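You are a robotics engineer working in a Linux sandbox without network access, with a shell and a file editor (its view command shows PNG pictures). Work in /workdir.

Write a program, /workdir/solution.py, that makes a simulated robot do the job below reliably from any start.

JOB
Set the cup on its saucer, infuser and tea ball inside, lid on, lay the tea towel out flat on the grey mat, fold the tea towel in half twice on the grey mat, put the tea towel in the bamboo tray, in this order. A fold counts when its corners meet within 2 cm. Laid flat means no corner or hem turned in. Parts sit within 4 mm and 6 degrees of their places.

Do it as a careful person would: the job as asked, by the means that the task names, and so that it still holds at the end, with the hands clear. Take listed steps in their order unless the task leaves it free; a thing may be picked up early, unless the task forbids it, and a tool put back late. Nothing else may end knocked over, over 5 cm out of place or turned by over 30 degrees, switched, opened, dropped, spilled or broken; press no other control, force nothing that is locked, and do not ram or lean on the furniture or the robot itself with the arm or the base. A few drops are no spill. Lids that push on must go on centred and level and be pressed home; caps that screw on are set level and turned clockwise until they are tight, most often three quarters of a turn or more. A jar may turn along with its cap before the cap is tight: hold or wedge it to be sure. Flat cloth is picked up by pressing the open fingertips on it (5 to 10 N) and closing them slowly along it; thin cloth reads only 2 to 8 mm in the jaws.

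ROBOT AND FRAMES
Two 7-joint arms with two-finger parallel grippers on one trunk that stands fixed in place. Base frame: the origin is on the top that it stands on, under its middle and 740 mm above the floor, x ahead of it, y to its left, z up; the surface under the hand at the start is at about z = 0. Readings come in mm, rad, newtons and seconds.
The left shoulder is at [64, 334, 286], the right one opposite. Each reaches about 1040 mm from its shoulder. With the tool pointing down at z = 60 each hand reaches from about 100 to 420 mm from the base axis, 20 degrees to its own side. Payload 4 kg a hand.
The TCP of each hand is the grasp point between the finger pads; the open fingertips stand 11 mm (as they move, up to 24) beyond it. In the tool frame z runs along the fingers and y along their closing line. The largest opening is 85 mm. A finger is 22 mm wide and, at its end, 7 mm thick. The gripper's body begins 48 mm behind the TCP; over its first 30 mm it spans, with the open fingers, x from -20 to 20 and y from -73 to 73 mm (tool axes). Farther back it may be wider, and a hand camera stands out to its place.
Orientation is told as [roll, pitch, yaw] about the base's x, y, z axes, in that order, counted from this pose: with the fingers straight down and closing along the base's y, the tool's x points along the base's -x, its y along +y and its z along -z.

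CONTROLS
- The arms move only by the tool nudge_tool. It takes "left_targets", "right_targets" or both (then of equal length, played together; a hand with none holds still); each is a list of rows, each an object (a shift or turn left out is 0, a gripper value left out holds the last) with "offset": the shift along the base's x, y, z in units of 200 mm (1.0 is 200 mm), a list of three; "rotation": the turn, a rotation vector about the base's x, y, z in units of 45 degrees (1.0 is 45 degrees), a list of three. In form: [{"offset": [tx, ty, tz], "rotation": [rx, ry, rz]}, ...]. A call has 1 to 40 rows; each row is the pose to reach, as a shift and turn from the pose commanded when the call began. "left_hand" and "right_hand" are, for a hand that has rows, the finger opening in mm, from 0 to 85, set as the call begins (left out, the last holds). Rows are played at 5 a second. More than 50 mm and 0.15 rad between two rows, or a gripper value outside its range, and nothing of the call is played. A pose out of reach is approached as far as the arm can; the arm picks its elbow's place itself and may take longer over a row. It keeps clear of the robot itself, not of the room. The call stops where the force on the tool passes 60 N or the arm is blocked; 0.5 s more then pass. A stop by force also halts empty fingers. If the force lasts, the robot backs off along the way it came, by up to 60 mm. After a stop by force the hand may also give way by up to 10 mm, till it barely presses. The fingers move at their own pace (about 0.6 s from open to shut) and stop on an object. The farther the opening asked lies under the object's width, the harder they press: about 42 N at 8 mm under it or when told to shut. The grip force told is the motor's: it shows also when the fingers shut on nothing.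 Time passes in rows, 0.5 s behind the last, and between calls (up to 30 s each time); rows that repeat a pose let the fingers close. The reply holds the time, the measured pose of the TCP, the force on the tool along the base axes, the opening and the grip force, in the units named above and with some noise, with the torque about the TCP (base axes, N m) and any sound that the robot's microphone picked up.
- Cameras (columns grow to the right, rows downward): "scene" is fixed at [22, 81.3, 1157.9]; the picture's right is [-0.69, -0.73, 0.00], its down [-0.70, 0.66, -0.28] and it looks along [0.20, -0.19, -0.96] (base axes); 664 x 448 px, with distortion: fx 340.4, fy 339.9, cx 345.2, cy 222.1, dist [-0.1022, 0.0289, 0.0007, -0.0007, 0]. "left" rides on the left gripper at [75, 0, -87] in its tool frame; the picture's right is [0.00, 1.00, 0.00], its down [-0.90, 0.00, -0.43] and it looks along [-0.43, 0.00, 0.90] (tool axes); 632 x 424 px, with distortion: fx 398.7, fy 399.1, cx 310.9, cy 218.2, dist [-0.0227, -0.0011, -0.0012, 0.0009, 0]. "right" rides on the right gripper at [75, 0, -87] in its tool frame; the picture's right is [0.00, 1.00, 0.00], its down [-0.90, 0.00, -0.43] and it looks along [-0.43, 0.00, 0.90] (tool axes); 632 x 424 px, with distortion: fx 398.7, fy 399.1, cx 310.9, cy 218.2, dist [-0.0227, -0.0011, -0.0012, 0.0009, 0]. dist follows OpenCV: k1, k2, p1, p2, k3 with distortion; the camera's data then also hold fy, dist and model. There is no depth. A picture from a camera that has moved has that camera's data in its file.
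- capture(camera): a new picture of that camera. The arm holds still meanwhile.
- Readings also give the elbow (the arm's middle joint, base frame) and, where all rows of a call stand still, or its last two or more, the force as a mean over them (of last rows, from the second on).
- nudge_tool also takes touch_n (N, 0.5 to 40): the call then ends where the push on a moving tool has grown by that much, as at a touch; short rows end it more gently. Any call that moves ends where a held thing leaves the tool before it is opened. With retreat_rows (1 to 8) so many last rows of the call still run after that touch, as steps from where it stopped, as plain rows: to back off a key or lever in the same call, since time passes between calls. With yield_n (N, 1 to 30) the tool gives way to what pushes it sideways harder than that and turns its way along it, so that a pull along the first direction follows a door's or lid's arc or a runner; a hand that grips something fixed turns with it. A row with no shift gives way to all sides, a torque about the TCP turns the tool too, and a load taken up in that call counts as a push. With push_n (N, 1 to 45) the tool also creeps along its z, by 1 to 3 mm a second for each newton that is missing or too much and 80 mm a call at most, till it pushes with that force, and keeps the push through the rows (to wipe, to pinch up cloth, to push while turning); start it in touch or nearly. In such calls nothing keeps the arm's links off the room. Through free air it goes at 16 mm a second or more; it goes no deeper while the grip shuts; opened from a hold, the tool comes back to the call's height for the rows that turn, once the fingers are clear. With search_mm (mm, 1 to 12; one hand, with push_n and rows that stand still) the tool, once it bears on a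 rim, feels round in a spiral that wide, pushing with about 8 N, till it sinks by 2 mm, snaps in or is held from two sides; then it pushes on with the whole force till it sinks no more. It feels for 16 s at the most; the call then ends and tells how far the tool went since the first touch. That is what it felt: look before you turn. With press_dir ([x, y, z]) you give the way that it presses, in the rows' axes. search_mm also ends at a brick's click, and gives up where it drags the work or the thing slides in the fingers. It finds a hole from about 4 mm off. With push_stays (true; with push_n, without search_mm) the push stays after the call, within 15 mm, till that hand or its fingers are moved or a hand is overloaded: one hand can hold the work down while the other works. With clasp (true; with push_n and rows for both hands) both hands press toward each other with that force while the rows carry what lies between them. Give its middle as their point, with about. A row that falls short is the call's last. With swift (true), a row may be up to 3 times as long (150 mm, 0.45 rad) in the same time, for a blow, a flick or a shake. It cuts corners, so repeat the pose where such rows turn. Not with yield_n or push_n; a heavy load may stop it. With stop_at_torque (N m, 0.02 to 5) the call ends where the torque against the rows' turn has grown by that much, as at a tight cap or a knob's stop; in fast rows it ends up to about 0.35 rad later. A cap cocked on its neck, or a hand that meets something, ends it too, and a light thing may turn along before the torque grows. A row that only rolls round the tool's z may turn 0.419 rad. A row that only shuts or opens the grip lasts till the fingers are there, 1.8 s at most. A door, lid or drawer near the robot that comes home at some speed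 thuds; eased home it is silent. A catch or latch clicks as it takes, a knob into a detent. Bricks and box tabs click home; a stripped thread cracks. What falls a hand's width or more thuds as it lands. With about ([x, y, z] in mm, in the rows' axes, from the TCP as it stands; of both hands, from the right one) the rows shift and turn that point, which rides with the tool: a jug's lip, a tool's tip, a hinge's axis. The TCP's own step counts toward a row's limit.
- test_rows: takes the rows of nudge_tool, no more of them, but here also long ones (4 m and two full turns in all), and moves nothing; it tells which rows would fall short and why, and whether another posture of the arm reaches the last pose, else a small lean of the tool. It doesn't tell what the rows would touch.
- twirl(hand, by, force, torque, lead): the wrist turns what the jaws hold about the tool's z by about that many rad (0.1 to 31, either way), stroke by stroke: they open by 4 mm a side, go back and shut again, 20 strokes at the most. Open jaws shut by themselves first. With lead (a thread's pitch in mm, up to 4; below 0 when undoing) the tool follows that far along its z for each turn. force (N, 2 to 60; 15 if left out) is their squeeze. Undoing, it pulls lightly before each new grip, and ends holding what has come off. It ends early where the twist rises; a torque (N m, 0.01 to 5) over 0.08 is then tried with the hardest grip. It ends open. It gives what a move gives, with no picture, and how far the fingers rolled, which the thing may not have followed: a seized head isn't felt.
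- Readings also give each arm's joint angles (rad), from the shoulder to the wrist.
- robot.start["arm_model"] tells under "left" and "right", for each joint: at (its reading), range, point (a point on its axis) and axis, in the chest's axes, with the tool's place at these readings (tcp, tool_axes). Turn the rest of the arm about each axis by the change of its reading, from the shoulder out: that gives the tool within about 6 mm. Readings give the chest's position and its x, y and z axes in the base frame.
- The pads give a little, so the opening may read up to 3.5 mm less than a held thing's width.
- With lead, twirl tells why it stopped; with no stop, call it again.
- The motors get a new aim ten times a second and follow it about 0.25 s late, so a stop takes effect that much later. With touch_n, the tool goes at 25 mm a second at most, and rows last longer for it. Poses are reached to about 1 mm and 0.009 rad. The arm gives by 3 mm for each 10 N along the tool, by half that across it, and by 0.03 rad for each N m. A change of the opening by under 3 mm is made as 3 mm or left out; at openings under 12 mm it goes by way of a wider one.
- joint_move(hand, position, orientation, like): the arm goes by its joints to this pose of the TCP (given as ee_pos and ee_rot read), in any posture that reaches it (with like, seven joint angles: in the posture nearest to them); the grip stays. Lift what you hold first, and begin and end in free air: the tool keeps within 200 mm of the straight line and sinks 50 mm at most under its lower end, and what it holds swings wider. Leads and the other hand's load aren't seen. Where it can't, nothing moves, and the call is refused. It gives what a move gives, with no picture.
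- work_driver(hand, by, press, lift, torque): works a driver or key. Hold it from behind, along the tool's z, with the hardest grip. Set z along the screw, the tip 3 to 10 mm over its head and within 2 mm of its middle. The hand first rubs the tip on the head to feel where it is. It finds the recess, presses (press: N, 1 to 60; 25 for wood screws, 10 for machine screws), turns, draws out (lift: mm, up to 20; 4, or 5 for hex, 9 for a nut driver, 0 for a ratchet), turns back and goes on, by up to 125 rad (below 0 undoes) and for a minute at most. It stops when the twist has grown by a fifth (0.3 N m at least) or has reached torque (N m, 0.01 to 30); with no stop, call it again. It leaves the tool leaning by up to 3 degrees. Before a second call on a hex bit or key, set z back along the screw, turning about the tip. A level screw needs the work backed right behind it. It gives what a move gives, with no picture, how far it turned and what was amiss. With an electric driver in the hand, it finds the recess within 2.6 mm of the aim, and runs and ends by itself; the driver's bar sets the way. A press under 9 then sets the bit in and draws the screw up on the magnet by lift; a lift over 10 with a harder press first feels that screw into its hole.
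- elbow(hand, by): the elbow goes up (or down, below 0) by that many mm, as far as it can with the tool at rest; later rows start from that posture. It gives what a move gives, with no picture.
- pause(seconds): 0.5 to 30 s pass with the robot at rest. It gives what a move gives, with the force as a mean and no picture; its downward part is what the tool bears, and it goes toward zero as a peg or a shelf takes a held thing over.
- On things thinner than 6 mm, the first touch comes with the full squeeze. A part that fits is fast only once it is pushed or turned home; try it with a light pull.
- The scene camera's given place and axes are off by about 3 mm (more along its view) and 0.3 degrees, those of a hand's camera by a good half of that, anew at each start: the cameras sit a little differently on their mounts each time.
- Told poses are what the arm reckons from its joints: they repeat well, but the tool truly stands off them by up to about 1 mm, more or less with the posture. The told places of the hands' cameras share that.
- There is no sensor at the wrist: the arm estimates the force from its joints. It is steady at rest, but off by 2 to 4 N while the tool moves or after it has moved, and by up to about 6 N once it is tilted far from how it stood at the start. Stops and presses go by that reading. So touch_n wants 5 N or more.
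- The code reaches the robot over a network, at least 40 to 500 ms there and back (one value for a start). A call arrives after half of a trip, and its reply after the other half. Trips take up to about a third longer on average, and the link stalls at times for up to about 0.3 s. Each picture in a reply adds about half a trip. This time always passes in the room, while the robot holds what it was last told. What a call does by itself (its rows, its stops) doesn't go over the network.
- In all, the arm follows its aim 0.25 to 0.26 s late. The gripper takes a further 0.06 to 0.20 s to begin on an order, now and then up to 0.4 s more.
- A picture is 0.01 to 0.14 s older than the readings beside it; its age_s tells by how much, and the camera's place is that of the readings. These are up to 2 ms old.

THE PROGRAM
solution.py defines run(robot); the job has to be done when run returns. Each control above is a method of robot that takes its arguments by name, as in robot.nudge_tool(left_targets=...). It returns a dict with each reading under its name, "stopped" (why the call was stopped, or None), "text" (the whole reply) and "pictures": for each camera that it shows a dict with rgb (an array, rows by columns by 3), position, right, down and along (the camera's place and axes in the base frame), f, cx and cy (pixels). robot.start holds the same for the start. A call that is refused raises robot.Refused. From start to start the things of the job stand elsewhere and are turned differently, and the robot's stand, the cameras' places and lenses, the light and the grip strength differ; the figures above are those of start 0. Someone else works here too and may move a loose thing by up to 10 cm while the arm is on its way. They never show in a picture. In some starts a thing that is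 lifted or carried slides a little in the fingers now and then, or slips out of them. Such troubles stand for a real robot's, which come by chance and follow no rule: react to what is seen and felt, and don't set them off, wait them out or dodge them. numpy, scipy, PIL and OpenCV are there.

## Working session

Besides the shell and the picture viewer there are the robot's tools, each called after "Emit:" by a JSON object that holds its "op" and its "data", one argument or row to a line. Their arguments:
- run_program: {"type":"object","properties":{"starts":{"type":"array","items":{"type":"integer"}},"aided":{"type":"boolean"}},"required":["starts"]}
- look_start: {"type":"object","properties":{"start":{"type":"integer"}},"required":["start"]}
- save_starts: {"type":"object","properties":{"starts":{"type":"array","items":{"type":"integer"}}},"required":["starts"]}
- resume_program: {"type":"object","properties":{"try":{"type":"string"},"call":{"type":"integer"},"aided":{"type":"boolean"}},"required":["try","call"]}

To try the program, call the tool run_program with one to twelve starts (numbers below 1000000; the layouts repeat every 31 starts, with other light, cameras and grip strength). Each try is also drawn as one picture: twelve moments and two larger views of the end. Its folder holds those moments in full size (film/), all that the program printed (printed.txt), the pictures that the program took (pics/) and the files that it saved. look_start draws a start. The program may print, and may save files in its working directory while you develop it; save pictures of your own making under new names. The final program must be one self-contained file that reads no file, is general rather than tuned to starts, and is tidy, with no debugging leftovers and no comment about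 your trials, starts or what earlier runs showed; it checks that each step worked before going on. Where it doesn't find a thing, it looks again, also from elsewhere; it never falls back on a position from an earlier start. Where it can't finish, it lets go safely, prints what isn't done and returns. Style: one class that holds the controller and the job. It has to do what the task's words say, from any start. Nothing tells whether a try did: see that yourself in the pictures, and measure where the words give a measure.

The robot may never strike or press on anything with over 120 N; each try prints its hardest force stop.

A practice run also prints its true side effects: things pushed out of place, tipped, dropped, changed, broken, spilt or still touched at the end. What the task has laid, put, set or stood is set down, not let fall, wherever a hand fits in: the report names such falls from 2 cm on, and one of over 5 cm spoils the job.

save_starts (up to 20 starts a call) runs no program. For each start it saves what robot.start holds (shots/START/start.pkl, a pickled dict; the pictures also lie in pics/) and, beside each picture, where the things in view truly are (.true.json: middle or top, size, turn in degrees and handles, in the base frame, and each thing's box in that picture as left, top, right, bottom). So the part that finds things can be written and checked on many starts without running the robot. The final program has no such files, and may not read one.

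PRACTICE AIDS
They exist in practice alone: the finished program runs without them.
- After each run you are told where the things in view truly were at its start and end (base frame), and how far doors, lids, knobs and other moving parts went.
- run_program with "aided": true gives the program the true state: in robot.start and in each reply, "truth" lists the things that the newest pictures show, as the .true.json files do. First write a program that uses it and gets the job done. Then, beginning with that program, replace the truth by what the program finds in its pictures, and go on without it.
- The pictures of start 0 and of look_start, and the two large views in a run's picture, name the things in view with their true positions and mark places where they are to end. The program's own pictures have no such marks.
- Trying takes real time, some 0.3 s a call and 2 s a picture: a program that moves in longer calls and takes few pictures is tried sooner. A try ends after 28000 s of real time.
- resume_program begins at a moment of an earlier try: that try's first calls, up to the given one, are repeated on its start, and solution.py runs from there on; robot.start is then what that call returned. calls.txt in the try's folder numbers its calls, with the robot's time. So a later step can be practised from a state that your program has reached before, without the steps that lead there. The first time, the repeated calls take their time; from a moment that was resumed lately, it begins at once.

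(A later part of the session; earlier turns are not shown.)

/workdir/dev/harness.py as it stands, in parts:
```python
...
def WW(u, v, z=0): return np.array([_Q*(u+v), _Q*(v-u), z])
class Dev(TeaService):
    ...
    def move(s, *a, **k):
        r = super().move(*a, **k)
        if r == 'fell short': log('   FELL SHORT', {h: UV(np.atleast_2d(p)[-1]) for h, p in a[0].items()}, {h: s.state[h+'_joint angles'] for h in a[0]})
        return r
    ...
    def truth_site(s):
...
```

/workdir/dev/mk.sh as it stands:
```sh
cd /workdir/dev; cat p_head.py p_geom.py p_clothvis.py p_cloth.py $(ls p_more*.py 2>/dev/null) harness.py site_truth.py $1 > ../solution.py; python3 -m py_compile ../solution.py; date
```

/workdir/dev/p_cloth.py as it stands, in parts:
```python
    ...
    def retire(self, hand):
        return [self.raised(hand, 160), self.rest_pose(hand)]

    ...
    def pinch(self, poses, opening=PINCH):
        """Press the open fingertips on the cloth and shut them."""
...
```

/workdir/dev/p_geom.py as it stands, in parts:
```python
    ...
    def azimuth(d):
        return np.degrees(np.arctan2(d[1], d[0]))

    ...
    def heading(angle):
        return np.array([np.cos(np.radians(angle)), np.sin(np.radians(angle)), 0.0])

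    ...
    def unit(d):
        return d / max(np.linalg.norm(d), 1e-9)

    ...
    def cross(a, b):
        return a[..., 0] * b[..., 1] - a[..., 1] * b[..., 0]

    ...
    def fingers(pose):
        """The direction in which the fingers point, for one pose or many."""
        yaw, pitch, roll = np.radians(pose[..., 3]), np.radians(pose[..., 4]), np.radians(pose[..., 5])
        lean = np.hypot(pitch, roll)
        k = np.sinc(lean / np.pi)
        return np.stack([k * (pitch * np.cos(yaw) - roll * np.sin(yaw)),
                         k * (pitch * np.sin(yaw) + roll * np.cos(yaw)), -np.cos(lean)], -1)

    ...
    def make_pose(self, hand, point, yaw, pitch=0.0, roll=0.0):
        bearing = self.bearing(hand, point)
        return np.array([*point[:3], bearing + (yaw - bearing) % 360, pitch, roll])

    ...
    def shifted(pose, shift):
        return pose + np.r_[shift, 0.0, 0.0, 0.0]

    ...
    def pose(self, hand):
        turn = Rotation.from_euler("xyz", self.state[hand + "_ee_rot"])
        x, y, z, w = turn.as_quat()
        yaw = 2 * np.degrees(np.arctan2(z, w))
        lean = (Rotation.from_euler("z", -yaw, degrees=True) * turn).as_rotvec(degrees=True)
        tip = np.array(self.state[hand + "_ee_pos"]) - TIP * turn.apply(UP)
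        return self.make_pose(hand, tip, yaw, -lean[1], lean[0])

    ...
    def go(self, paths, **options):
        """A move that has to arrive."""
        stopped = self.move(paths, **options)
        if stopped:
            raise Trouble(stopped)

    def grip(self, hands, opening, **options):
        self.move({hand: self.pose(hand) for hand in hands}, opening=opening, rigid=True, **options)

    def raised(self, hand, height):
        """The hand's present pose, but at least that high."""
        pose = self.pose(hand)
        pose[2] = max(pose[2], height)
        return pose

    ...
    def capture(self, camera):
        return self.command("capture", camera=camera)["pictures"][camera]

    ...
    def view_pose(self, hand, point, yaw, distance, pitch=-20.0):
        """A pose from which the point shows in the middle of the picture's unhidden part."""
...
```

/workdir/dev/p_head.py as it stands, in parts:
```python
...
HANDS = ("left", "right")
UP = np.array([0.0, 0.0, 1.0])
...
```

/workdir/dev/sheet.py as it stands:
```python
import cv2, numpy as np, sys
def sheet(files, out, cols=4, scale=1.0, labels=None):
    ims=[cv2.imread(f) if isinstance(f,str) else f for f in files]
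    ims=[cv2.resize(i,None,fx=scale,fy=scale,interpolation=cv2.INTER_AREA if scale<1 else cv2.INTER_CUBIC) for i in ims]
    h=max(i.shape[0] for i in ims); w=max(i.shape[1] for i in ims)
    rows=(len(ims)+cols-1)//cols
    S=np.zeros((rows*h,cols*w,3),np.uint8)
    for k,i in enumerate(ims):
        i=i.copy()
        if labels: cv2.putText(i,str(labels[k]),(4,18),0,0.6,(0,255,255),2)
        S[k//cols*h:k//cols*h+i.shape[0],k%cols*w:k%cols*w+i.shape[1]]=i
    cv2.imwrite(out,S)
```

```bash
cd /workdir/dev; cat p_cloth.py; tail -15 /workdir/runs/016_start1/calls.txt | cut -c1-200
```

```text
    # -------------------------------------------------------- handling the towel

    def site_point(self, across, along, height=0.0):
        """A point given from the middle of the towel's site; across leads from the left hand to the right."""
        return self.site + across * self.across + along * self.along + height * UP

    def rest_pose(self, hand):
        """Where a hand waits, out of the other's way and sight."""
        point = self.site_point(-240, 210, 300) if hand == "left" else self.site_point(330, -150, 300)
        return self.make_pose(hand, point, self.bearing(hand, point) + 180)

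    def retire(self, hand):
        return [self.raised(hand, 160), self.rest_pose(hand)]

    def survey_towel(self):
        """Look at the towel with the left hand, while the right one waits or keeps its hold."""
        around = self.site_point(25, -25)
        paths = {"left": [self.raised("left", 160), self.view_pose("left", around, 180, 570)]}
        if "right" not in self.holding:
            paths["right"] = self.retire("right")
        self.move(paths, opening=OPEN)
        if "right" not in self.holding:
            self.straighten("right")
        towel = self.see_towel(self.hand_picture("left"), around)
        if "right" in self.holding or towel and towel["whole"]:
            return towel
        return self.search_towel()

    def search_towel(self):
        """Look for the towel with the right hand, wherever the overhead camera or the last look suggests."""
        self.move({hand: self.retire(hand) for hand in HANDS}, opening=OPEN)
        around = self.site_point(250, -120)
        towel = self.see_towel(self.capture("scene"), around)
        for yaw in (180, 135, 225):
            around = towel["centre"] if towel else around
            self.move({"right": self.view_pose("right", around, yaw, 500)})
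            towel = self.see_towel(self.hand_picture("right"), around) or towel
            if towel and towel["whole"]:
                break
        if not towel:
            raise Trouble("the towel is not to be seen")
        return towel

    def pinch_poses(self, hand, point, closing, opening=PINCH):
        """The poses that put both fingertips on the table about the point, clear of all else."""
        poses = []
        for side in (90, -90):
            for pitch in sorted(range(-36, 37, 3), key=abs):
                pose = self.make_pose(hand, point * [1, 1, 0], self.azimuth(closing) + side, pitch)
                pose[2] = 11 * np.sin(np.radians(abs(pitch)))
                if (25 < self.twist(hand, pose) < 335 and self.in_reach(hand, pose)
                        and self.clearance(pose, opening, self.obstacles) > 0):
                    poses.append(pose)
                    break
        return poses

    def tip_pinches(self, hand, tip, hem=None):
        """Ways to pinch a tip, as (cost, pose); best is to close square to the hem of that number."""
        middle = self.unit(tip["sides"][0] + tip["sides"][1])
        grips = [(30, tip["point"] + 23 * middle, middle)]
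        if tip["score"] > SURE:
            for side in (0, 1):
                edge, other = tip["sides"][side], tip["sides"][1 - side]
                inward = self.unit(other - (other @ edge) * edge)
                grips.append((0 if hem in (None, side) else 60, tip["point"] + 14 * edge + 18 * inward, inward))
        else:
            grips.append((50, tip["point"] + 20 * middle, np.cross(UP, middle)))
        return [(cost + 3 * abs(pose[4]), pose)
                for cost, point, closing in grips for pose in self.pinch_poses(hand, point, closing)]

    def strain(self, hand, yaw, points):
        """A cost for how near the wrist comes to its stops with that yaw at those points."""
        worst = max(abs(yaw - self.bearing(hand, point) - 180) for point in points)
        return 0.3 * worst + 3 * max(0, worst - 140)

    def pinch(self, poses, opening=PINCH):
        """Press the open fingertips on the cloth and shut them."""
        paths = {hand: [self.shifted(pose, 150 * UP), self.shifted(pose, 8 * UP)] for hand, pose in poses.items()}
        if "left" not in poses:
            self.go({"left": self.rest_pose("left")})
        self.go(paths, opening=opening)
        for hand, pose in poses.items():
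            self.holding.add(hand)
            self.move({hand: self.shifted(pose, -10 * UP)}, step=5, rigid=True, touch_n=6)
            self.grip([hand], 0, hold=1, push_n=8)
            self.check_hold()

    def check_hold(self):
        if not all(0.7 < self.width(hand) < 25 for hand in self.holding):
            raise Trouble("the towel is not in the fingers")

    def let_go(self, hands, opening=PINCH):
        self.grip(hands, opening)
        self.holding -= set(hands)
        self.move({hand: self.shifted(self.pose(hand), 60 * UP) for hand in hands})

    def put_down_towel(self):
        """Lower whatever still hangs in the fingers onto the site and let go."""
        for hand in [hand for hand in self.holding if self.width(hand) < 0.7]:
            self.let_go([hand])
            self.move({hand: self.retire(hand)})
        for hand in sorted(self.holding):
            pose = self.pose(hand)
            if pose[2] > 30:
                place = self.site_point(-80 if hand == "left" else 100, 30)
                self.move({hand: [np.r_[place + height * UP, pose[3], 0, 0] for height in (max(pose[2], 130), 12)]})
            self.let_go([hand])
            self.move({hand: self.retire(hand)})

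    def pair_path(self, stations):
        """Waypoints for both hands from pairs of points; each hand turns with the line between the two."""
        poses = {hand: self.pose(hand) for hand in HANDS}
        start = self.azimuth(poses["right"] - poses["left"])
        paths = {hand: [] for hand in HANDS}
        for points in stations:
            turn = (self.azimuth(points[1] - points[0]) - start + 180) % 360 - 180
            for hand, point in zip(HANDS, points):
                paths[hand].append(np.r_[point, poses[hand][3] + turn, 0.0, 0.0])
        return paths

    @staticmethod
    def station(middle, direction, width):
        return middle - width / 2 * direction, middle + width / 2 * direction

    def pair_station(self):
        left, right = self.pose("left")[:3], self.pose("right")[:3]
        return (left + right) / 2, self.unit((right - left) * [1, 1, 0]), self.gap(left, right)

    def carry_pair(self, middle, direction):
        """Lift what both hands hold and bring it to hang there."""
        start, first, width = self.pair_station()
        turn = (self.azimuth(direction) - self.azimuth(first) + 180) % 360 - 180
        start[2] = max(start[2], 200)
        self.go(self.pair_path([
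            self.station(start + (middle - start) * share, self.heading(self.azimuth(first) + turn * share), width - 6)
            for share in np.linspace(0, 1, 2 + int(abs(turn) / 30))]))
        self.check_hold()

    def pull_taut(self):
        """Move the hands apart until the cloth between them pulls; returns their distance."""
        middle, direction, _ = self.pair_station()
        self.move(self.pair_path([self.station(middle, direction, np.hypot(LONG, SHORT))]), step=3.5, touch_n=5)
        self.check_hold()
        return self.pair_station()[2]

    def hem_course(self, length):
        """For a held hem of that length: its direction, and the places its middle passes as it is laid."""
        if length == SHORT:
            return self.across, [self.site_point(0, 205, LONG + 5), self.site_point(0, -110, 40),
                                 self.site_point(0, 16 - LONG / 2, 5)]
        return -self.along, [self.site_point(-135, 10, SHORT + 15), self.site_point(100, 5, 45),
                             self.site_point(SHORT / 2 - 16, 0, 5)]

    def lay_by_hem(self, length, width):
        """Draw the towel, hanging by one hem, down onto its site."""
        direction, course = self.hem_course(length)
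        self.go(self.pair_path([self.station(place, direction, width - 10) for place in course]))
        self.let_go(HANDS)

    def lay_by_diagonal(self, width):
        """Draw the towel, hanging by opposite corners, down so that the other two trail on the mat."""
        self.go(self.pair_path([
            self.station(self.site_point(25, 180, 270), self.across, width - 10),
            self.station(self.site_point(50, -20, 110), self.unit(self.across - 0.13 * self.along), width - 15),
            self.station(self.site_point(85, -150, 8), self.unit(self.across - 0.25 * self.along), width - 55)]))
        self.let_go(["left"])

    def stretch_and_lay(self, length):
        """Stretch what both hands hold, taken to be a hem of that length, and lay it as suits what it is."""
        direction, course = self.hem_course(length)
        self.carry_pair(course[0] + 15 * UP, direction)
        width = self.pull_taut()
        found = SHORT if width < SHORT else LONG
        if width > LONG + 15 and length == SHORT:
            return self.lay_by_diagonal(width)
        if found != length:
            direction, course = self.hem_course(found)
            self.carry_pair(course[0] + 15 * UP, direction)
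        self.lay_by_hem(found, width)

    def hems(self, towel):
        """The hems that lie free and straight between two corners, as (length, first corner, second corner)."""
        outline = towel["outline"]
        corners = [tip for tip in towel["tips"] if tip["score"] > SURE]
        found = []
        for first, second in zip(corners, corners[1:] + corners[:1]):
            length = LONG if first["long_way"] == 1 else SHORT
            reach = second["point"] - first["point"]
            stretch = np.roll(outline, -first["index"], 0)[:(second["index"] - first["index"]) % len(outline) + 1]
            if (-40 < np.linalg.norm(reach) - length < 12 and second["long_way"] != first["long_way"]
                    and np.abs(self.cross(stretch - first["point"], self.unit(reach))).max() < 30):
                found.append((length, first, second))
        return found

    def best_hem_hold(self, towel):
        """The best way to take a free hem with both hands, as (its length, poses), or None."""
        choices = []
        for length, *corners in self.hems(towel):
            direction, course = self.hem_course(length)
            ends = [self.station(place, direction, length) for place in course]
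            for order in ((0, 1), (1, 0)):
                line = corners[order[1]]["point"] - corners[order[0]]["point"]
                if not -150 < self.azimuth(line) < 5:
                    continue
                turn = self.azimuth(direction) - self.azimuth(line)
                options = [[(cost + self.strain(hand, pose[3] + turn, [end[k] for end in ends]), pose)
                            for cost, pose in self.tip_pinches(hand, corners[order[k]], order[k])]
                           for k, hand in enumerate(HANDS)]
                flaws = 600 * (2 - corners[0]["score"] - corners[1]["score"]) + 3 * abs(length - np.linalg.norm(line))
                choices += [(flaws + 80 * (length == LONG) + a + b, length, {"left": left, "right": right})
                            for a, left in options[0] for b, right in options[1]
                            if self.between_hands((left, right), PINCH) > 40]
        return min(choices, key=lambda choice: choice[0])[1:] if choices else None

    def drag_by_corner(self, towel):
        """Hang the towel from its likeliest corner in the right hand and draw it out over the mat."""
        start, end = self.site_point(-120, 130, 480), self.site_point(265, -225, 8)
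        choices = []
        for tip in towel["tips"]:
            turn = (self.azimuth(start - end) - self.azimuth(tip["sides"][0] + tip["sides"][1]) + 180) % 360 - 180
            merit = (500 * tip["score"] * (tip["score"] > SURE) + 2 * self.gap(tip["point"], towel["centre"])
                     - 3 * max(0, self.outside(self.mat, tip["point"]) + 20) + self.random.uniform(0, 60))
            for cost, pose in self.tip_pinches("right", tip):
                yaw = self.make_pose("right", (start + end) / 2, pose[3] + turn)[3]
                choices.append((cost + self.strain("right", yaw, (start, end)) - merit, pose, yaw))
        if not choices:
            raise Trouble("no part of the towel is in reach")
        _, pose, yaw = min(choices, key=lambda choice: choice[0])
        self.pinch({"right": pose})
        above = np.r_[(pose[:2] + self.site[:2]) / 2, 440]
        self.go({"right": [self.raised("right", 200), np.r_[above, (pose[3] + yaw) / 2, 0, 0], np.r_[start, yaw, 0, 0]]})
        self.check_hold()
        self.go({"right": np.r_[end, yaw, 0, 0]})
        self.check_hold()

    def second_corner(self, towel):
        """A pinch for the left hand, best at a corner next to the one that the right hand holds."""
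        held = self.pose("right")
        choices = []
        for tip in towel["tips"]:
            distance = self.gap(tip["point"], held)
            merit = distance + (tip["score"] > SURE) * (400 + 300 * tip["score"] + 300 * (distance < LONG))
            turn = self.azimuth(self.across) - self.azimuth(held[:3] - tip["point"])
            choices += [(cost + self.strain("left", pose[3] + turn, [self.site_point(-140, 0)]) - merit, pose)
                        for cost, pose in self.tip_pinches("left", tip)
                        if distance > 200 and self.between_hands((pose, held), PINCH) > 70]
        if not choices:
            raise Trouble("no second corner is in reach")
        return min(choices, key=lambda choice: choice[0])[1]

    def open_out(self, towel):
        """Work from one corner to two neighbouring ones, and lay the towel by them."""
        self.drag_by_corner(towel)
        for _ in range(3):
            towel = self.survey_towel()
            if not towel:
                break
            self.pinch({"left": self.second_corner(towel)})
            self.stretch_and_lay(SHORT)
            if not self.holding:
                break

    def lies_flat(self, towel):
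        """Whether the towel lies open, with all its hems out, on the mat and clear of the other things."""
        hems = self.hems(towel)
        return (len(hems) == 4 and towel["area"] > 0.965 * LONG * SHORT
                and all(self.gap(first["point"], second["point"]) > length - 12 for length, first, second in hems))

    def spread_towel(self):
        towel, before = self.search_towel(), 0
        for _ in range(self.ROUNDS):
            if self.lies_flat(towel):
                return towel
            hold = self.best_hem_hold(towel) if towel["area"] > before or towel["area"] > 0.95 * LONG * SHORT else None
            before = 1.02 * towel["area"] if hold else 0
            try:
                if hold:
                    self.pinch(hold[1])
                    self.stretch_and_lay(hold[0])
                else:
                    self.open_out(towel)
            except Trouble as trouble:
                self.note(trouble)
            self.put_down_towel()
            towel = self.survey_towel()
        if not self.lies_flat(towel):
            raise Trouble("the towel does not lie flat")
        return towel
57 150.8 s nudge_tool
58 152.3 s nudge_tool
59 154.8 s nudge_tool
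60 156.4 s nudge_tool
61 162.4 s nudge_tool
62 162.8 s capture
63 166.6 s nudge_tool
64 167.0 s capture
65 171.7 s nudge_tool
66 172.0 s capture
67 173.6 s nudge_tool
68 175.0 s nudge_tool
69 177.2 s nudge_tool
70 179.3 s nudge_tool
71 179.7 s capture
```

```bash
cd /workdir; cat runs/016_start1/log.txt | cut -c1-260; cat dev/last.sh; cat dev/site_truth.py; python3 -c "
import pickle
T=pickle.load(open('/workdir/dev/truths.pkl','rb'))
for x in T[1]: print(x)
"
```

```text
site [388.9 117.4   0. ] -45 11.2
#1 cap scene [[244, -74, 13], [537, -74, 5], [538, 278, 4], [248, 276, 1]] 0.98 14.0
#2 t=150.8  L[260.1 101.2   8.2] tw202 [0. 0.] w37.6 F[ 0 -1  2] R[523.6 101.5   7.3] tw131 [0. 0.] w37.6 F[0 0 0] E[447.  -8. 624.]
#3 t=152.3  L[260.3 101.6   0.5] tw202 [-0.  0.] w38.1 F[0 1 3] stopped in row 4 (left hand): the force 
#4 t=154.8  L[260.8 100.7   1.7] tw201 [-0. -0.] w2.4 F[ 0 -1  7]
#5 t=156.4  R[524.3 102.1   0.6] tw131 [0. 0.] w37.6 F[0 0 2] E[450.  -4. 620.] stopped in row 4 (right hand): the force
#6 t=162.4  R[525.4 102.9   1.5] tw131 [-0. -0.] w2.9 F[1 0 8] E[449.  -5. 621.]
#7 cap scene [[244, -57, 13], [540, -56, 5], [542, 262, 4], [247, 262, 1]] 0.9 22.0
#8 t=166.6  L[261.   65.7 178.4] tw205 [-0. -0.] w2.4 F[ 1 -1  1] R[524.7  67.  175.4] tw134 [-0.  0.] w2.9 F[ 1  0 -2] E[ 353. -122.  694.]
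#9 cap scene [[240, 49, 19], [536, 55, 13], [539, 79, 14], [252, 85, 17]] 0.08 192.0
#10 t=171.7  L[260.2 279.1   8.1] tw179 [-0. -0.] w2.4 F[0 0 0] R[524.7 281.    7. ] tw118 [-0.  0.] w2.9 F[0 0 0] E[434.  81. 566.]
#11 cap scene [[243, 121, 15], [539, 120, 9], [544, 125, 2], [250, 121, 1]] 0.48 22.0
#12 t=173.6  L[260.1 279.2   7.9] tw179 [-0. -0.] w29.6 F[0 0 0] R[524.8 281.    7. ] tw118 [-0.  0.] w29.6 F[ 0  0 -1] E[434.  81. 566.]
#13 t=175.0  L[259.9 279.3  67.7] tw179 [-0. -0.] w29.6 F[-1  0 -1] R[524.3 281.7  67.4] tw118 [-0.  0.] w29.6 F[1 0 0] E[419.  57. 594.]
#14 t=177.2  L[149.4 327.3 300.5] tw180 [-0.  0.] w29.6 F[1 0 1]
#15 t=179.3  R[406.5 189.4 220.4] tw109 [-10.  -1.] w85.1 F[2 0 0] E[301. -89. 693.]
#16 cap right [[243, 121, 14], [539, 120, 9], [544, 125, 2], [250, 121, 1]] 0.49 16.0
real 79
cd /workdir/dev; date; d=$(ls -d ../runs/* | tail -1); echo $d; grep -E "${1:-.}" $d/log.txt | cut -c1-${4:-130}; python3 - $d ${2:-4} ${3:-0.7} <<'P'
import sys,glob
from sheet import sheet
fs=[f for f in sorted(glob.glob(sys.argv[1]+'/pics/*.png')) if '/000_' not in f and 'scene' not in f]
sheet(fs,'/workdir/dev/o.png',int(sys.argv[2]),float(sys.argv[3]),[f.split('/')[-1][:-4] for f in fs])
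P
def site_from_truth(things):
    T={x['name']:x for x in things}
    G=2.; X,Y=np.meshgrid(np.arange(-200,900,G),np.arange(-800,400,G))
    def box(c,yaw,a,b):
        t=np.radians(yaw); x=(X-c[0])*np.cos(t)+(Y-c[1])*np.sin(t); y=-(X-c[0])*np.sin(t)+(Y-c[1])*np.cos(t)
        return (abs(x)<a/2)&(abs(y)<b/2)
    free=box(T['grey mat']['top'],135,860,556)&~box(T['bamboo tray']['centre'],T['bamboo tray']['yaw'],240,240)
    c=np.mean([T[n]['centre'] for n in('tall tea cup','tea ball')],0)
    free&=~box(c,T['tall tea cup']['yaw'],200,200)
    s=T['wooden saucer']['centre']; free&=np.hypot(X-s[0],Y-s[1])>52; free&=np.hypot(X-60,Y+330)>105
    D=cv2.distanceTransform(free.astype(np.uint8),cv2.DIST_L2,5)*G
    best=None
    t=np.linspace(-1,1,19)
    E=np.r_[np.c_[t,t*0+1],np.c_[t,t*0-1],np.c_[t*0+1,t],np.c_[t*0-1,t]]*[150,180]
    for a in range(-45,-29,5):
        u=np.array([np.cos(np.radians(a)),np.sin(np.radians(a))]); v=np.array([-u[1],u[0]])
        C=np.stack(np.meshgrid(np.arange(250,430,4.),np.arange(-280,-60,4.)),-1).reshape(-1,2)
        P=C[:,None]+E[:,:1]*u+E[:,1:]*v
        d=D[((P[...,1]+800)/G).astype(int),((P[...,0]+200)/G).astype(int)]
        sc=-np.exp(-d/12).mean(1); k=sc.argmax()
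        if best is None or sc[k]>best[0]: best=(sc[k],C[k],a,d[k].min())
    return best[1:]
{'name': 'wooden saucer', 'centre': [117.0, -133.0, 8.0], 'size': [104.0, 104.0, 15.0], 'yaw': -60.0, 'tilt': 0, 'foot_top_z': [0.0, 15.0], 'box': [367, 166, 404, 201]}
{'name': 'tall tea cup', 'centre': [160.0, 39.0, 39.0], 'size': [61.0, 59.0, 70.0], 'yaw': 42.0, 'tilt': 0, 'foot_top_z': [4.0, 74.0], 'box': [436, 186, 461, 211]}
{'name': 'tea infuser', 'centre': [99.0, 108.0, 29.0], 'size': [59.0, 59.0, 49.0], 'yaw': 42.0, 'tilt': 0, 'foot_top_z': [4.0, 53.0], 'box': [460, 168, 483, 190]}
{'name': 'tea ball', 'centre': [170.0, 171.0, 16.0], 'size': [26.0, 26.0, 24.0], 'yaw': 42.0, 'tilt': 0, 'foot_top_z': [4.0, 28.0], 'box': [487, 203, 496, 211]}
{'name': 'tea cup lid', 'centre': [231.0, 103.0, 19.0], 'size': [60.0, 60.0, 30.0], 'yaw': 42.0, 'tilt': 0, 'foot_top_z': [4.0, 34.0], 'box': [457, 217, 478, 238]}
{'name': 'tea towel', 'centre': [531.0, -667.0, 18.0], 'corners': [[507.0, -511.0, 1.0], [549.0, -780.0, 1.0], [617.0, -740.0, 10.0], [535.0, -508.0, 8.0]], 'top_z': 55.0, 'own_corners': [[549.0, -780.0, 1.0], [497.0, -696.0, 3.0], [507.0, -511.0, 1.0], [498.0, -713.0, 6.0]], 'lies_open': 0.2, 'box': [138, 306, 242, 354]}
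{'name': 'grey mat', 'top': [300.0, -223.0, 0.0], 'size': [860.0, 540.0], 'yaw': 135.0}
{'name': 'towel basket', 'top': [629.0, -344.0, 4.0], 'size': [224.0, 224.0], 'yaw': 134.0}
{'name': 'bamboo tray', 'centre': [629.0, -344.0, 14.0], 'size': [240.0, 240.0, 28.0], 'yaw': 134.0, 'tilt': 0, 'foot_top_z': [0.0, 28.0], 'box': [238, 306, 360, 429]}
```

View /workdir/runs/016_start1/film.png

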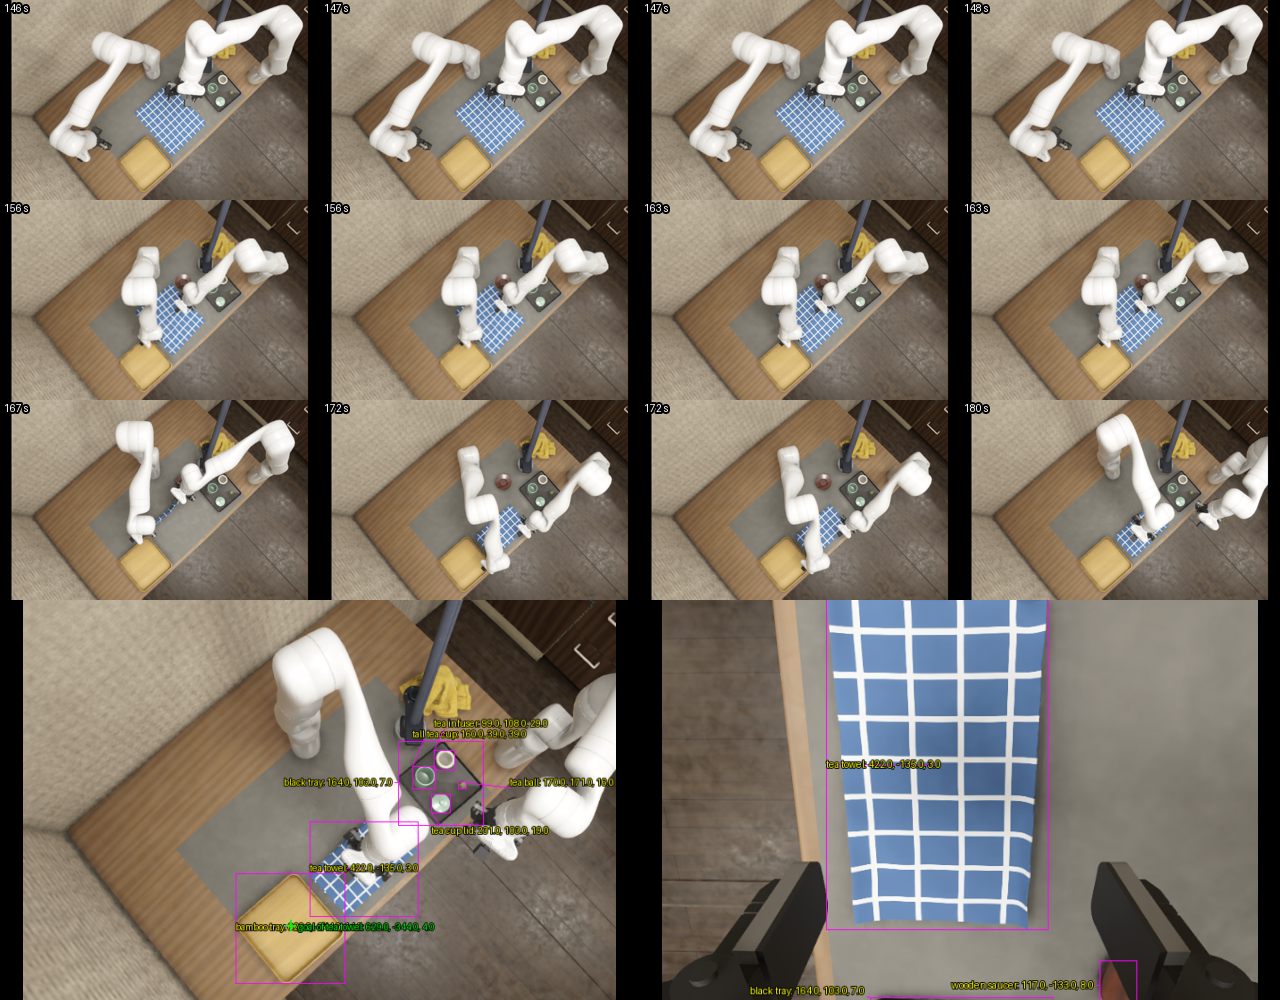

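```bash
cd /workdir/dev; cat > xlib.py <<'E'
def tc(s):
    s.capture('scene'); return np.array(s.things['tea towel']['own_corners'],float)
def close(s,hand,p,yaw,d=260,pitch=-10):
    o='left' if hand=='right' else 'right'
    s.move({o:s.retire(o)})
    s.move({hand:[s.raised(hand,120),s.view_pose(hand,p,yaw,d,pitch)]},opening=85); s.capture(hand)
def stroke(s,hand,p,d,z,yaw,a=-35,b=15):
    p=p*[1,1,0]; yaw=s.make_pose(hand,p,yaw)[3]
    P=lambda t,z: np.r_[p+t*d+z*UP,yaw,0,0]
    s.go({hand:[P(a,60),P(a,z)]},opening=0)
    s.go({hand:[P(b,z),P(b,50)]},step=12)
def take2(s,pts,yaws,pitches,W=38):
    poses={h:s.make_pose(h,p*[1,1,0],y,pi) for h,p,y,pi in zip(HANDS,pts,yaws,pitches)}
    for h in HANDS: poses[h][2]=11*np.sin(np.radians(abs(poses[h][4])))
    s.pinch(poses,W); tc(s)
def hanglay(s,travel,H,shift,over=55,floor=0,pitches=None,lift=25):
    st={h:s.pose(h) for h in HANDS}
    def at(h,t,z,k=1):
        q=st[h].copy(); q[:3]=q[:3]*[1,1,0]+k*shift+t*travel+z*UP
        if k and pitches: q[4]=pitches[HANDS.index(h)]
        return q
    s.go({h:[at(h,0,H+lift,0),at(h,-H-over,H+lift-5)] for h in HANDS},step=25,hold=4); tc(s)
    s.go({h:[at(h,-H-over+20,H+3+floor),at(h,-H-over+70,H-22+floor),at(h,-15,16+floor),at(h,0,7+floor)] for h in HANDS},step=25); tc(s)
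    s.grip(HANDS,30)
    s.holding=set(); s.move({h:s.shifted(s.pose(h),60*UP) for h in HANDS})
E
cat > x3.py <<'E'
def experiment(s):
    s.truth_site(); U,V=s.across,s.along
    c=tc(s)*[1,1,0]
    r,l=(c[0]+c[1])/2,(c[2]+c[3])/2; a=s.unit(l-r); n=-np.cross(UP,a)
    take2(s,(l-13*a,r+13*a),[s.azimuth(a)+180]*2,(0,18))
    hanglay(s,n,131,80*n)
    close(s,'right',WW(420,110),135,450)
    c=tc(s)*[1,1,0]
    r,l=(c[0]+c[1])/2,(c[2]+c[3])/2; a=s.unit(l-r); n=-np.cross(UP,a); m=(l+r)/2
    take2(s,(m+13*n,m+133*n),[s.azimuth(n)+180]*2,(-12,12))
    hanglay(s,a,161,130*a)
    p=[s.pose(h)[:3] for h in HANDS]
    close(s,'right',WW(420,170),135,300)
    tc(s)
E
cat xlib.py x3.py > xx.py; bash mk.sh xx.py
```

```text
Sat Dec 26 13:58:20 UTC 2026
```

Emit:
{"op": "resume_program", "data": {
  "try": "011_start1",
  "call": 55,
  "aided": true
}}

```text
start 1: the program ran to its end; ended at 221 s after 33 calls; force stops 0; side effects: none; picture: runs/017_start1/film.png
truly, at the start (base frame, mm): wooden saucer middle [117.0, -133.0, 8.0], turned -60.0 degrees; tall tea cup middle [160.0, 39.0, 39.0], turned 42.0 degrees; tea infuser middle [99.0, 108.0, 29.0], turned 42.0 degrees; tea ball middle [170.0, 171.0, 16.0], turned 42.0 degrees; tea cup lid middle [231.0, 103.0, 19.0], turned 42.0 degrees; tea towel middle [531.0, -667.0, 18.0], its own corners [[549.0, -780.0, 1.0], [497.0, -696.0, 3.0], [507.0, -511.0, 1.0], [498.0, -713.0, 6.0]], 20% lying open; grey mat top [300.0, -223.0, 0.0], turned 135.0 degrees; towel basket top [629.0, -344.0, 4.0], turned 134.0 degrees; bamboo tray middle [629.0, -344.0, 14.0], turned 134.0 degrees
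truly, at the end (base frame, mm): wooden saucer middle [117.0, -133.0, 8.0], turned -60.0 degrees; tall tea cup middle [160.0, 39.0, 39.0], turned 42.0 degrees; tea infuser middle [99.0, 108.0, 29.0], turned 42.0 degrees; tea ball middle [170.0, 171.0, 16.0], turned 42.0 degrees; tea cup lid middle [231.0, 103.0, 19.0], turned 42.0 degrees; tea towel middle [407.0, -189.0, 7.0], its own corners [[291.0, -186.0, 7.0], [328.0, -258.0, 15.0], [323.0, -227.0, 1.0], [305.0, -167.0, 1.0]], 29% lying open; grey mat top [300.0, -223.0, 0.0], turned 135.0 degrees; towel basket top [629.0, -344.0, 4.0], turned 134.0 degrees; bamboo tray middle [629.0, -344.0, 14.0], turned 134.0 degrees; black tray middle [164.0, 103.0, 7.0], turned 132.0 degrees
```

```bash
bash /workdir/dev/last.sh . 2 1 220
```

```text
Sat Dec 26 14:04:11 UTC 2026
../runs/017_start1
site [388.9 117.4   0. ] -45 11.2
#1 cap scene [[244, -74, 13], [537, -74, 5], [538, 278, 4], [248, 276, 1]] 0.98 14.0
#2 t=152.2  L[394.2 263.8   8.7] tw271 [ 0. -0.] w37.6 F[-1  0  0] R[390.7 -61.2  11. ] tw221 [19.  0.] w37.6 F[-1  0  0] E[419.  -7. 636.]
#3 t=153.9  L[394.6 264.8   0.5] tw271 [ 0. -0.] w38.1 F[0 0 2] stopped in row 4 (left hand): the force 
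#4 t=160.0  L[396.3 264.1   1.7] tw271 [-0.  1.] w3.2 F[ 0 -1  9]
#5 t=161.5  R[390.7 -60.5   3.6] tw221 [18. -0.] w37.6 F[-1  0  1] E[420.   3. 630.] stopped in row 4 (right hand): the force
#6 t=167.7  R[390.8 -61.2   4.5] tw221 [18.  0.] w2.9 F[-1  0  7] E[419.   1. 632.]
#7 cap scene [[260, -74, 13], [522, -75, 5], [525, 279, 3], [266, 280, 1]] 0.9 21.0
#8 t=172.2  L[290.2 264.6 150.4] tw271 [-0.  1.] w2.9 F[-1 -1 -1] R[285.  -61.2 148.3] tw184 [18.  0.] w2.4 F[ 0 -2  1] E[ 305. -161.  705.]
#9 cap scene [[268, -73, 13], [302, -69, 13], [292, 281, 18], [268, 276, 20]] 0.12 164.0
#10 t=176.2  L[476.6 264.2   6.6] tw271 [-0.  1.] w2.9 F[-1 -1  0] R[470.5 -61.5   7.1] tw236 [18. -0.] w2.4 F[ 0 -1  0] E[467. -39. 628.]
#11 cap scene [[339, -76, 17], [342, -70, 7], [349, 283, 1], [344, 280, 5]] 0.49 21.0
#12 t=178.1  L[476.4 263.9   7.2] tw271 [-0.  1.] w30.1 F[-1 -1  0] R[470.5 -61.4   7.4] tw236 [18.  0.] w29.6 F[ 0 -1 -1] E[467. -38. 628.]
#13 t=179.4  L[476.5 263.7  67.6] tw271 [-0.  1.] w30.1 F[ 0 -1  1] R[470.4 -61.2  68. ] tw236 [18.  0.] w29.6 F[0 0 0] E[428. -93. 666.]
#14 t=182.9  L[147.9 327.8 299.7] tw180 [-0. -0.] w30.1 F[0 0 0]
#15 t=186.8  R[456.4 110.3 319.1] tw121 [-10.   0.] w85.1 F[ 0 -1  0] E[ 296. -180.  706.]
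#16 cap right [[337, -76, 16], [342, -70, 6], [349, 283, 1], [344, 280, 4]] 0.5 16.0
#17 cap scene [[337, -76, 16], [342, -70, 6], [349, 283, 1], [344, 280, 4]] 0.5 16.0
#18 t=191.3  L[356.  103.9  10.3] tw196 [-12.   0.] w38.1 F[-1 -1  0] R[475.4 100.7   9.6] tw123 [12. -0.] w37.6 F[1 0 0] E[496. -42. 612.]
#19 t=193.0  L[356.3 103.4   3.7] tw196 [-12.   0.] w38.1 F[0 0 2] stopped in row 4 (left hand): the force 
#20 t=194.6  L[356.8 103.2   4.6] tw196 [-12.   0.] w2.4 F[0 0 8]
#21 t=196.3  R[475.6 101.1   1.1] tw123 [12. -0.] w37.6 F[ 1 -1  1] E[500. -37. 607.] stopped in row 4 (right hand): the force
#22 t=202.3  R[476.  102.2   2.7] tw123 [12. -0.] w3.5 F[ 0 -2 10] E[496. -35. 609.]
#23 cap scene [[332, -54, 20], [337, -55, 8], [343, 267, 1], [338, 263, 5]] 0.47 23.0
#24 t=206.9  L[354.9  17.3 180.7] tw204 [-12.   0.] w2.4 F[-2 -1 -1] R[473.1  15.4 177.2] tw132 [12.  0.] w3.5 F[-1  0 -2] E[ 363. -158.  696.]
#25 cap scene [[334, -4, 18], [414, 26, 1], [385, 56, 1], [339, 37, 20]] 0.09 194.0
#26 t=211.3  L[359.2 233.3   6.6] tw183 [-12.   0.] w2.4 F[ 0 -1  1] R[479.5 232.    7.9] tw115 [12. -0.] w4.5 F[ 0 -2  4] E[487.  34. 572.]
#27 cap scene [[337, 74, 8], [414, 49, 15], [389, 68, 1], [334, 97, 1]] 0.28 34.0
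#28 t=213.9  L[359.4 233.2   6.8] tw183 [-12.   0.] w30.4 F[ 0 -1  1] R[479.5 231.9   8.8] tw115 [12. -0.] w30.4 F[ 0 -1  1] E[487.  34. 573.]
#29 t=215.2  L[358.9 233.6  66.8] tw183 [-12.   0.] w30.4 F[-2  0 -1] R[479.2 231.8  67.1] tw115 [12. -0.] w30.4 F[ 0 -2 -1] E[467.  10. 603.]
#30 t=217.8  L[149.6 327.5 300.5] tw180 [-0.  0.] w30.4 F[0 0 1]
#31 t=219.8  R[426.6 170.1 172.3] tw113 [-10.  -1.] w84.8 F[1 2 1] E[326. -81. 689.]
#32 cap right [[337, 74, 7], [414, 49, 15], [389, 68, 1], [334, 98, 1]] 0.29 31.0
#33 cap scene [[337, 74, 7], [414, 49, 15], [389, 68, 1], [334, 98, 1]] 0.29 31.0
real 309
```

View /workdir/dev/o.png

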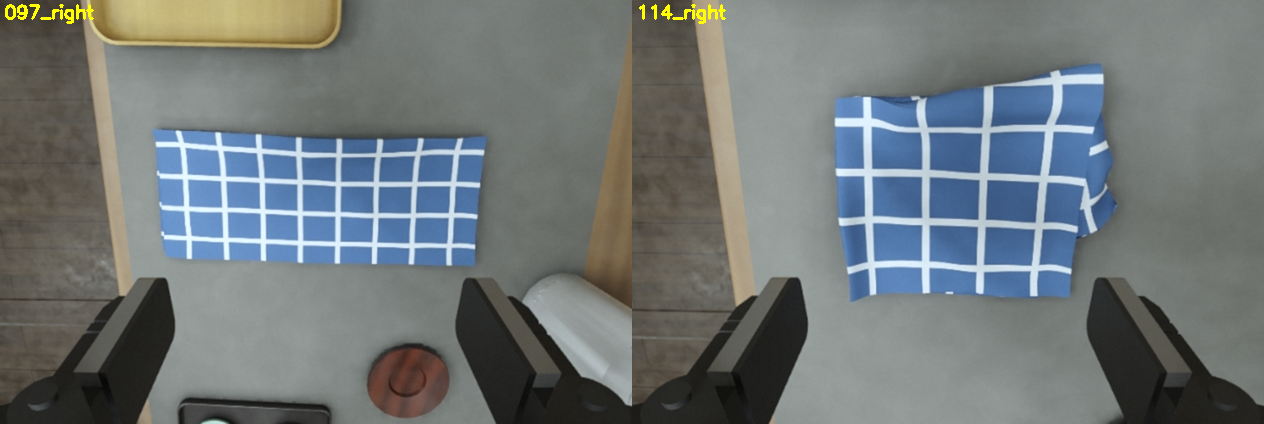

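```bash
cd /workdir/dev; cat >> xlib.py <<'E'
def P(s,h,p,y,pi):
    q=s.make_pose(h,p*[1,1,0],y,pi); q[2]=11*np.sin(np.radians(abs(pi))); return q
def shut(s,h,pose,push=8):
    s.holding.add(h)
    s.move({h:s.shifted(pose,-10*UP)},step=5,rigid=True,touch_n=6)
    s.grip([h],0,hold=1,push_n=push)
E
cat > x3.py <<'E'
def experiment(s):
    s.truth_site(); U,V=s.across,s.along
    c=tc(s)*[1,1,0]
    r,l=(c[0]+c[1])/2,(c[2]+c[3])/2; a=s.unit(l-r); n=-np.cross(UP,a); m=(l+r)/2; y=s.azimuth(n)+180
    R=P(s,'right',m+133*n,y,12); L=P(s,'left',m+15*n,y,-12)
    s.go({'right':[s.shifted(R,150*UP),s.shifted(R,8*UP)],'left':[s.shifted(L,200*UP-60*n),s.shifted(L,80*UP-60*n)]},opening=38)
    shut(s,'right',R); s.capture('left'); s.capture('right')
    s.move({'right':s.shifted(s.pose('right'),15*UP)}); s.capture('left'); s.capture('right')
    s.go({'left':[s.shifted(L,60*UP),s.shifted(L,8*UP)]},opening=44)
    shut(s,'left',L)
    s.capture('left')
    hanglay(s,a,161,130*a)
    close(s,'right',WW(420,170),135,300)
    tc(s)
E
cat xlib.py x3.py > xx.py; bash mk.sh xx.py; sed -n 70,74p ../runs/017_start1/calls.txt
```

```text
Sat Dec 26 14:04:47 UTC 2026
70 186.8 s nudge_tool
71 187.2 s capture
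72 187.7 s capture
73 191.3 s nudge_tool
74 193.0 s nudge_tool
```

Emit:
{"op": "resume_program", "data": {
  "try": "017_start1",
  "call": 72,
  "aided": true
}}

```text
start 1: the program ran to its end; ended at 223 s after 23 calls; force stops 0; side effects: none; picture: runs/018_start1/film.png
truly, at the start (base frame, mm): wooden saucer middle [117.0, -133.0, 8.0], turned -60.0 degrees; tall tea cup middle [160.0, 39.0, 39.0], turned 42.0 degrees; tea infuser middle [99.0, 108.0, 29.0], turned 42.0 degrees; tea ball middle [170.0, 171.0, 16.0], turned 42.0 degrees; tea cup lid middle [231.0, 103.0, 19.0], turned 42.0 degrees; tea towel middle [531.0, -667.0, 18.0], its own corners [[549.0, -780.0, 1.0], [497.0, -696.0, 3.0], [507.0, -511.0, 1.0], [498.0, -713.0, 6.0]], 20% lying open; grey mat top [300.0, -223.0, 0.0], turned 135.0 degrees; towel basket top [629.0, -344.0, 4.0], turned 134.0 degrees; bamboo tray middle [629.0, -344.0, 14.0], turned 134.0 degrees
truly, at the end (base frame, mm): wooden saucer middle [117.0, -133.0, 8.0], turned -60.0 degrees; tall tea cup middle [160.0, 39.0, 39.0], turned 42.0 degrees; tea infuser middle [99.0, 108.0, 29.0], turned 42.0 degrees; tea ball middle [170.0, 171.0, 16.0], turned 42.0 degrees; tea cup lid middle [231.0, 103.0, 19.0], turned 42.0 degrees; tea towel middle [397.0, -180.0, 5.0], its own corners [[284.0, -194.0, 19.0], [288.0, -201.0, 8.0], [292.0, -203.0, 1.0], [298.0, -172.0, 1.0]], 26% lying open; grey mat top [300.0, -223.0, 0.0], turned 135.0 degrees; towel basket top [629.0, -344.0, 4.0], turned 134.0 degrees; bamboo tray middle [629.0, -344.0, 14.0], turned 134.0 degrees; black tray middle [164.0, 103.0, 7.0], turned 132.0 degrees
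```

```bash
bash /workdir/dev/last.sh . 3 0.8 220
```

```text
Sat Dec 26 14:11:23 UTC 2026
../runs/018_start1
site [388.9 117.4   0. ] -45 11.2
#1 cap scene [[337, -76, 16], [342, -70, 6], [349, 283, 1], [344, 280, 4]] 0.5 16.0
#2 t=191.5  L[298.  105.1  81.2] tw198 [-12.   0.] w38.1 F[0 0 0] R[475.2 101.4   9.8] tw123 [12. -0.] w37.6 F[0 1 1] E[496. -42. 612.]
#3 t=193.2  R[476.  102.2   1.3] tw123 [12. -0.] w37.6 F[ 1 -1  0] E[501. -37. 607.] stopped in row 4 (right hand): the force
#4 t=195.8  R[476.6 103.2   2.5] tw123 [12. -0.] w3.2 F[ 0 -1  7] E[497. -35. 608.]
#5 cap left [[353, -73, 17], [354, -68, 8], [361, 279, 1], [356, 277, 5]] 0.49 19.0
#6 cap right [[353, -73, 17], [354, -68, 8], [361, 279, 1], [356, 277, 5]] 0.49 19.0
#7 t=198.0  R[475.3 101.8  13.9] tw123 [12.  0.] w3.2 F[ 0 -1  0] E[490. -42. 616.]
#8 cap left [[352, -74, 17], [354, -68, 8], [362, 279, 1], [357, 276, 5]] 0.48 29.0
#9 cap right [[352, -74, 17], [354, -68, 8], [362, 279, 1], [357, 276, 5]] 0.48 29.0
#10 t=200.9  L[357.6 104.   10.3] tw196 [-12.  -0.] w44.0 F[-1 -1  1]
#11 t=202.7  L[358.8 103.7   2.6] tw197 [-12.   0.] w44.0 F[ 0 -1  1] stopped in row 4 (left hand): the force 
#12 t=205.3  L[360.5 104.1   4.4] tw196 [-12.  -0.] w4.5 F[0 1 8]
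#13 cap left [[337, -53, 20], [341, -52, 8], [348, 263, 1], [335, 247, 5]] 0.44 30.0
#14 t=210.0  L[356.9  17.9 176. ] tw204 [-12.  -0.] w4.5 F[-1 -1 -1] R[473.3  16.  180.9] tw132 [12.  0.] w3.2 F[ 1  0 -1] E[ 361. -159.  697.]
#15 cap scene [[336, 4, 17], [350, 16, 10], [347, 30, 11], [334, 40, 28]] 0.06 197.0
#16 t=214.2  L[363.1 234.1   7.9] tw183 [-12.   0.] w4.5 F[-1 -1  4] R[477.7 232.7   7.3] tw114 [12.  0.] w3.5 F[ 1 -1  1] E[483.  37. 572.]
#17 cap scene [[332, 76, 20], [339, 71, 8], [344, 73, 1], [327, 100, 1]] 0.25 31.0
#18 t=216.1  L[362.8 234.3   6.9] tw183 [-12.   0.] w30.1 F[0 0 3] R[478.  231.4   7.5] tw114 [12.  0.] w29.6 F[0 0 0] E[484.  37. 573.]
#19 t=217.4  L[362.6 234.1  67.1] tw183 [-12.   0.] w30.4 F[ 1 -1  0] R[478.2 231.9  67.3] tw114 [12.  0.] w29.6 F[ 1 -1 -1] E[467.  10. 603.]
#20 t=220.1  L[149.1 327.5 299.9] tw180 [-0.  0.] w30.4 F[ 0 -1  1]
#21 t=222.0  R[426.8 170.4 172.6] tw113 [-10.  -1.] w85.1 F[0 0 0] E[327. -82. 689.]
#22 cap right [[338, 64, 19], [346, 62, 8], [350, 63, 1], [332, 89, 1]] 0.26 31.0
#23 cap scene [[338, 64, 19], [346, 62, 8], [350, 63, 1], [332, 89, 1]] 0.26 31.0
real 228
```

View /workdir/dev/o.png

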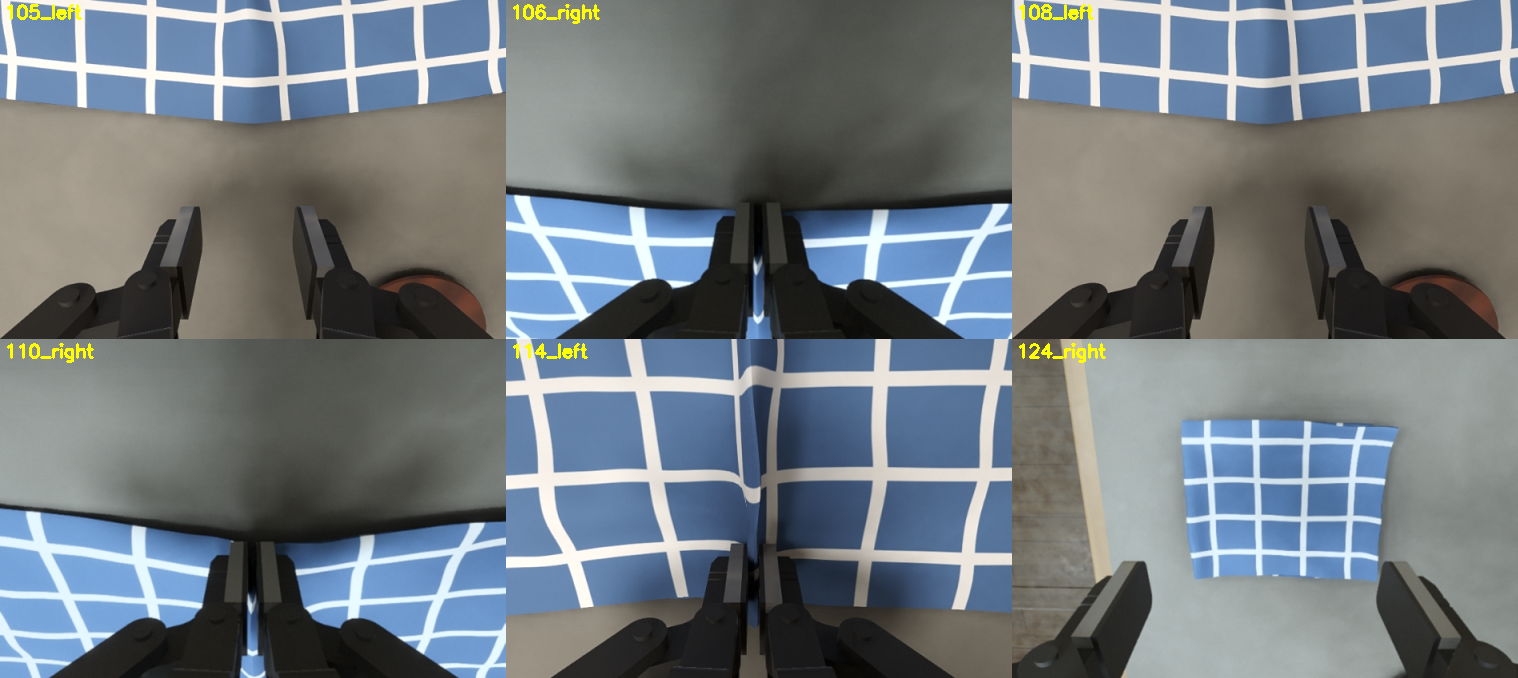

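```bash
cd /workdir/dev; cat >> xlib.py <<'E'
def hanglay2(s,travel,H,shift,over=55,floor=0,pitches=None,lift=25,lean=35):
    st={h:s.pose(h) for h in HANDS}
    def at(h,t,z,k=1,ln=0):
        q=st[h].copy(); q[:3]=q[:3]*[1,1,0]+k*shift+t*travel+z*UP
        if k and pitches: q[4]=pitches[HANDS.index(h)]
        q[5]=-ln*(travel@s.heading(q[3]+90))
        return q
    s.go({h:[at(h,0,H+lift,0),at(h,-H-over,H+lift-5)] for h in HANDS},step=30,hold=4); tc(s)
    s.go({h:[at(h,-H-over+20,H+3+floor),at(h,-H-over+70,H-22+floor),at(h,-15,20+floor,1,lean),at(h,0,11+floor,1,lean)] for h in HANDS},step=25); tc(s)
    s.grip(HANDS,18)
    s.holding=set(); s.move({h:s.shifted(s.pose(h),-50*s.fingers(s.pose(h))) for h in HANDS})
E
cat > x3.py <<'E'
def experiment(s):
    s.truth_site(); U,V=s.across,s.along
    c=tc(s)*[1,1,0]
    r,l=(c[0]+c[1])/2,(c[2]+c[3])/2; a=s.unit(l-r); n=-np.cross(UP,a); m=(l+r)/2; y=s.azimuth(n)+180
    R=P(s,'right',m+133*n,y,12); L=P(s,'left',m+18*n,y,-12)
    s.go({'right':[s.shifted(R,150*UP),s.shifted(R,8*UP)],'left':[s.shifted(L,200*UP-60*n),s.shifted(L,60*UP)]},opening=36)
    shut(s,'right',R); tc(s)
    s.go({'left':s.shifted(L,8*UP)},opening=31)
    shut(s,'left',L)
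    s.capture('left')
    hanglay2(s,a,161,130*a)
    close(s,'right',WW(420,170),135,300)
    s.move({'right':s.view_pose('right',WW(350,160),315-60,220,25)}); s.capture('right')
E
cat xlib.py x3.py > xx.py; bash mk.sh xx.py
```

```text
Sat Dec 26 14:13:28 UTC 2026
```

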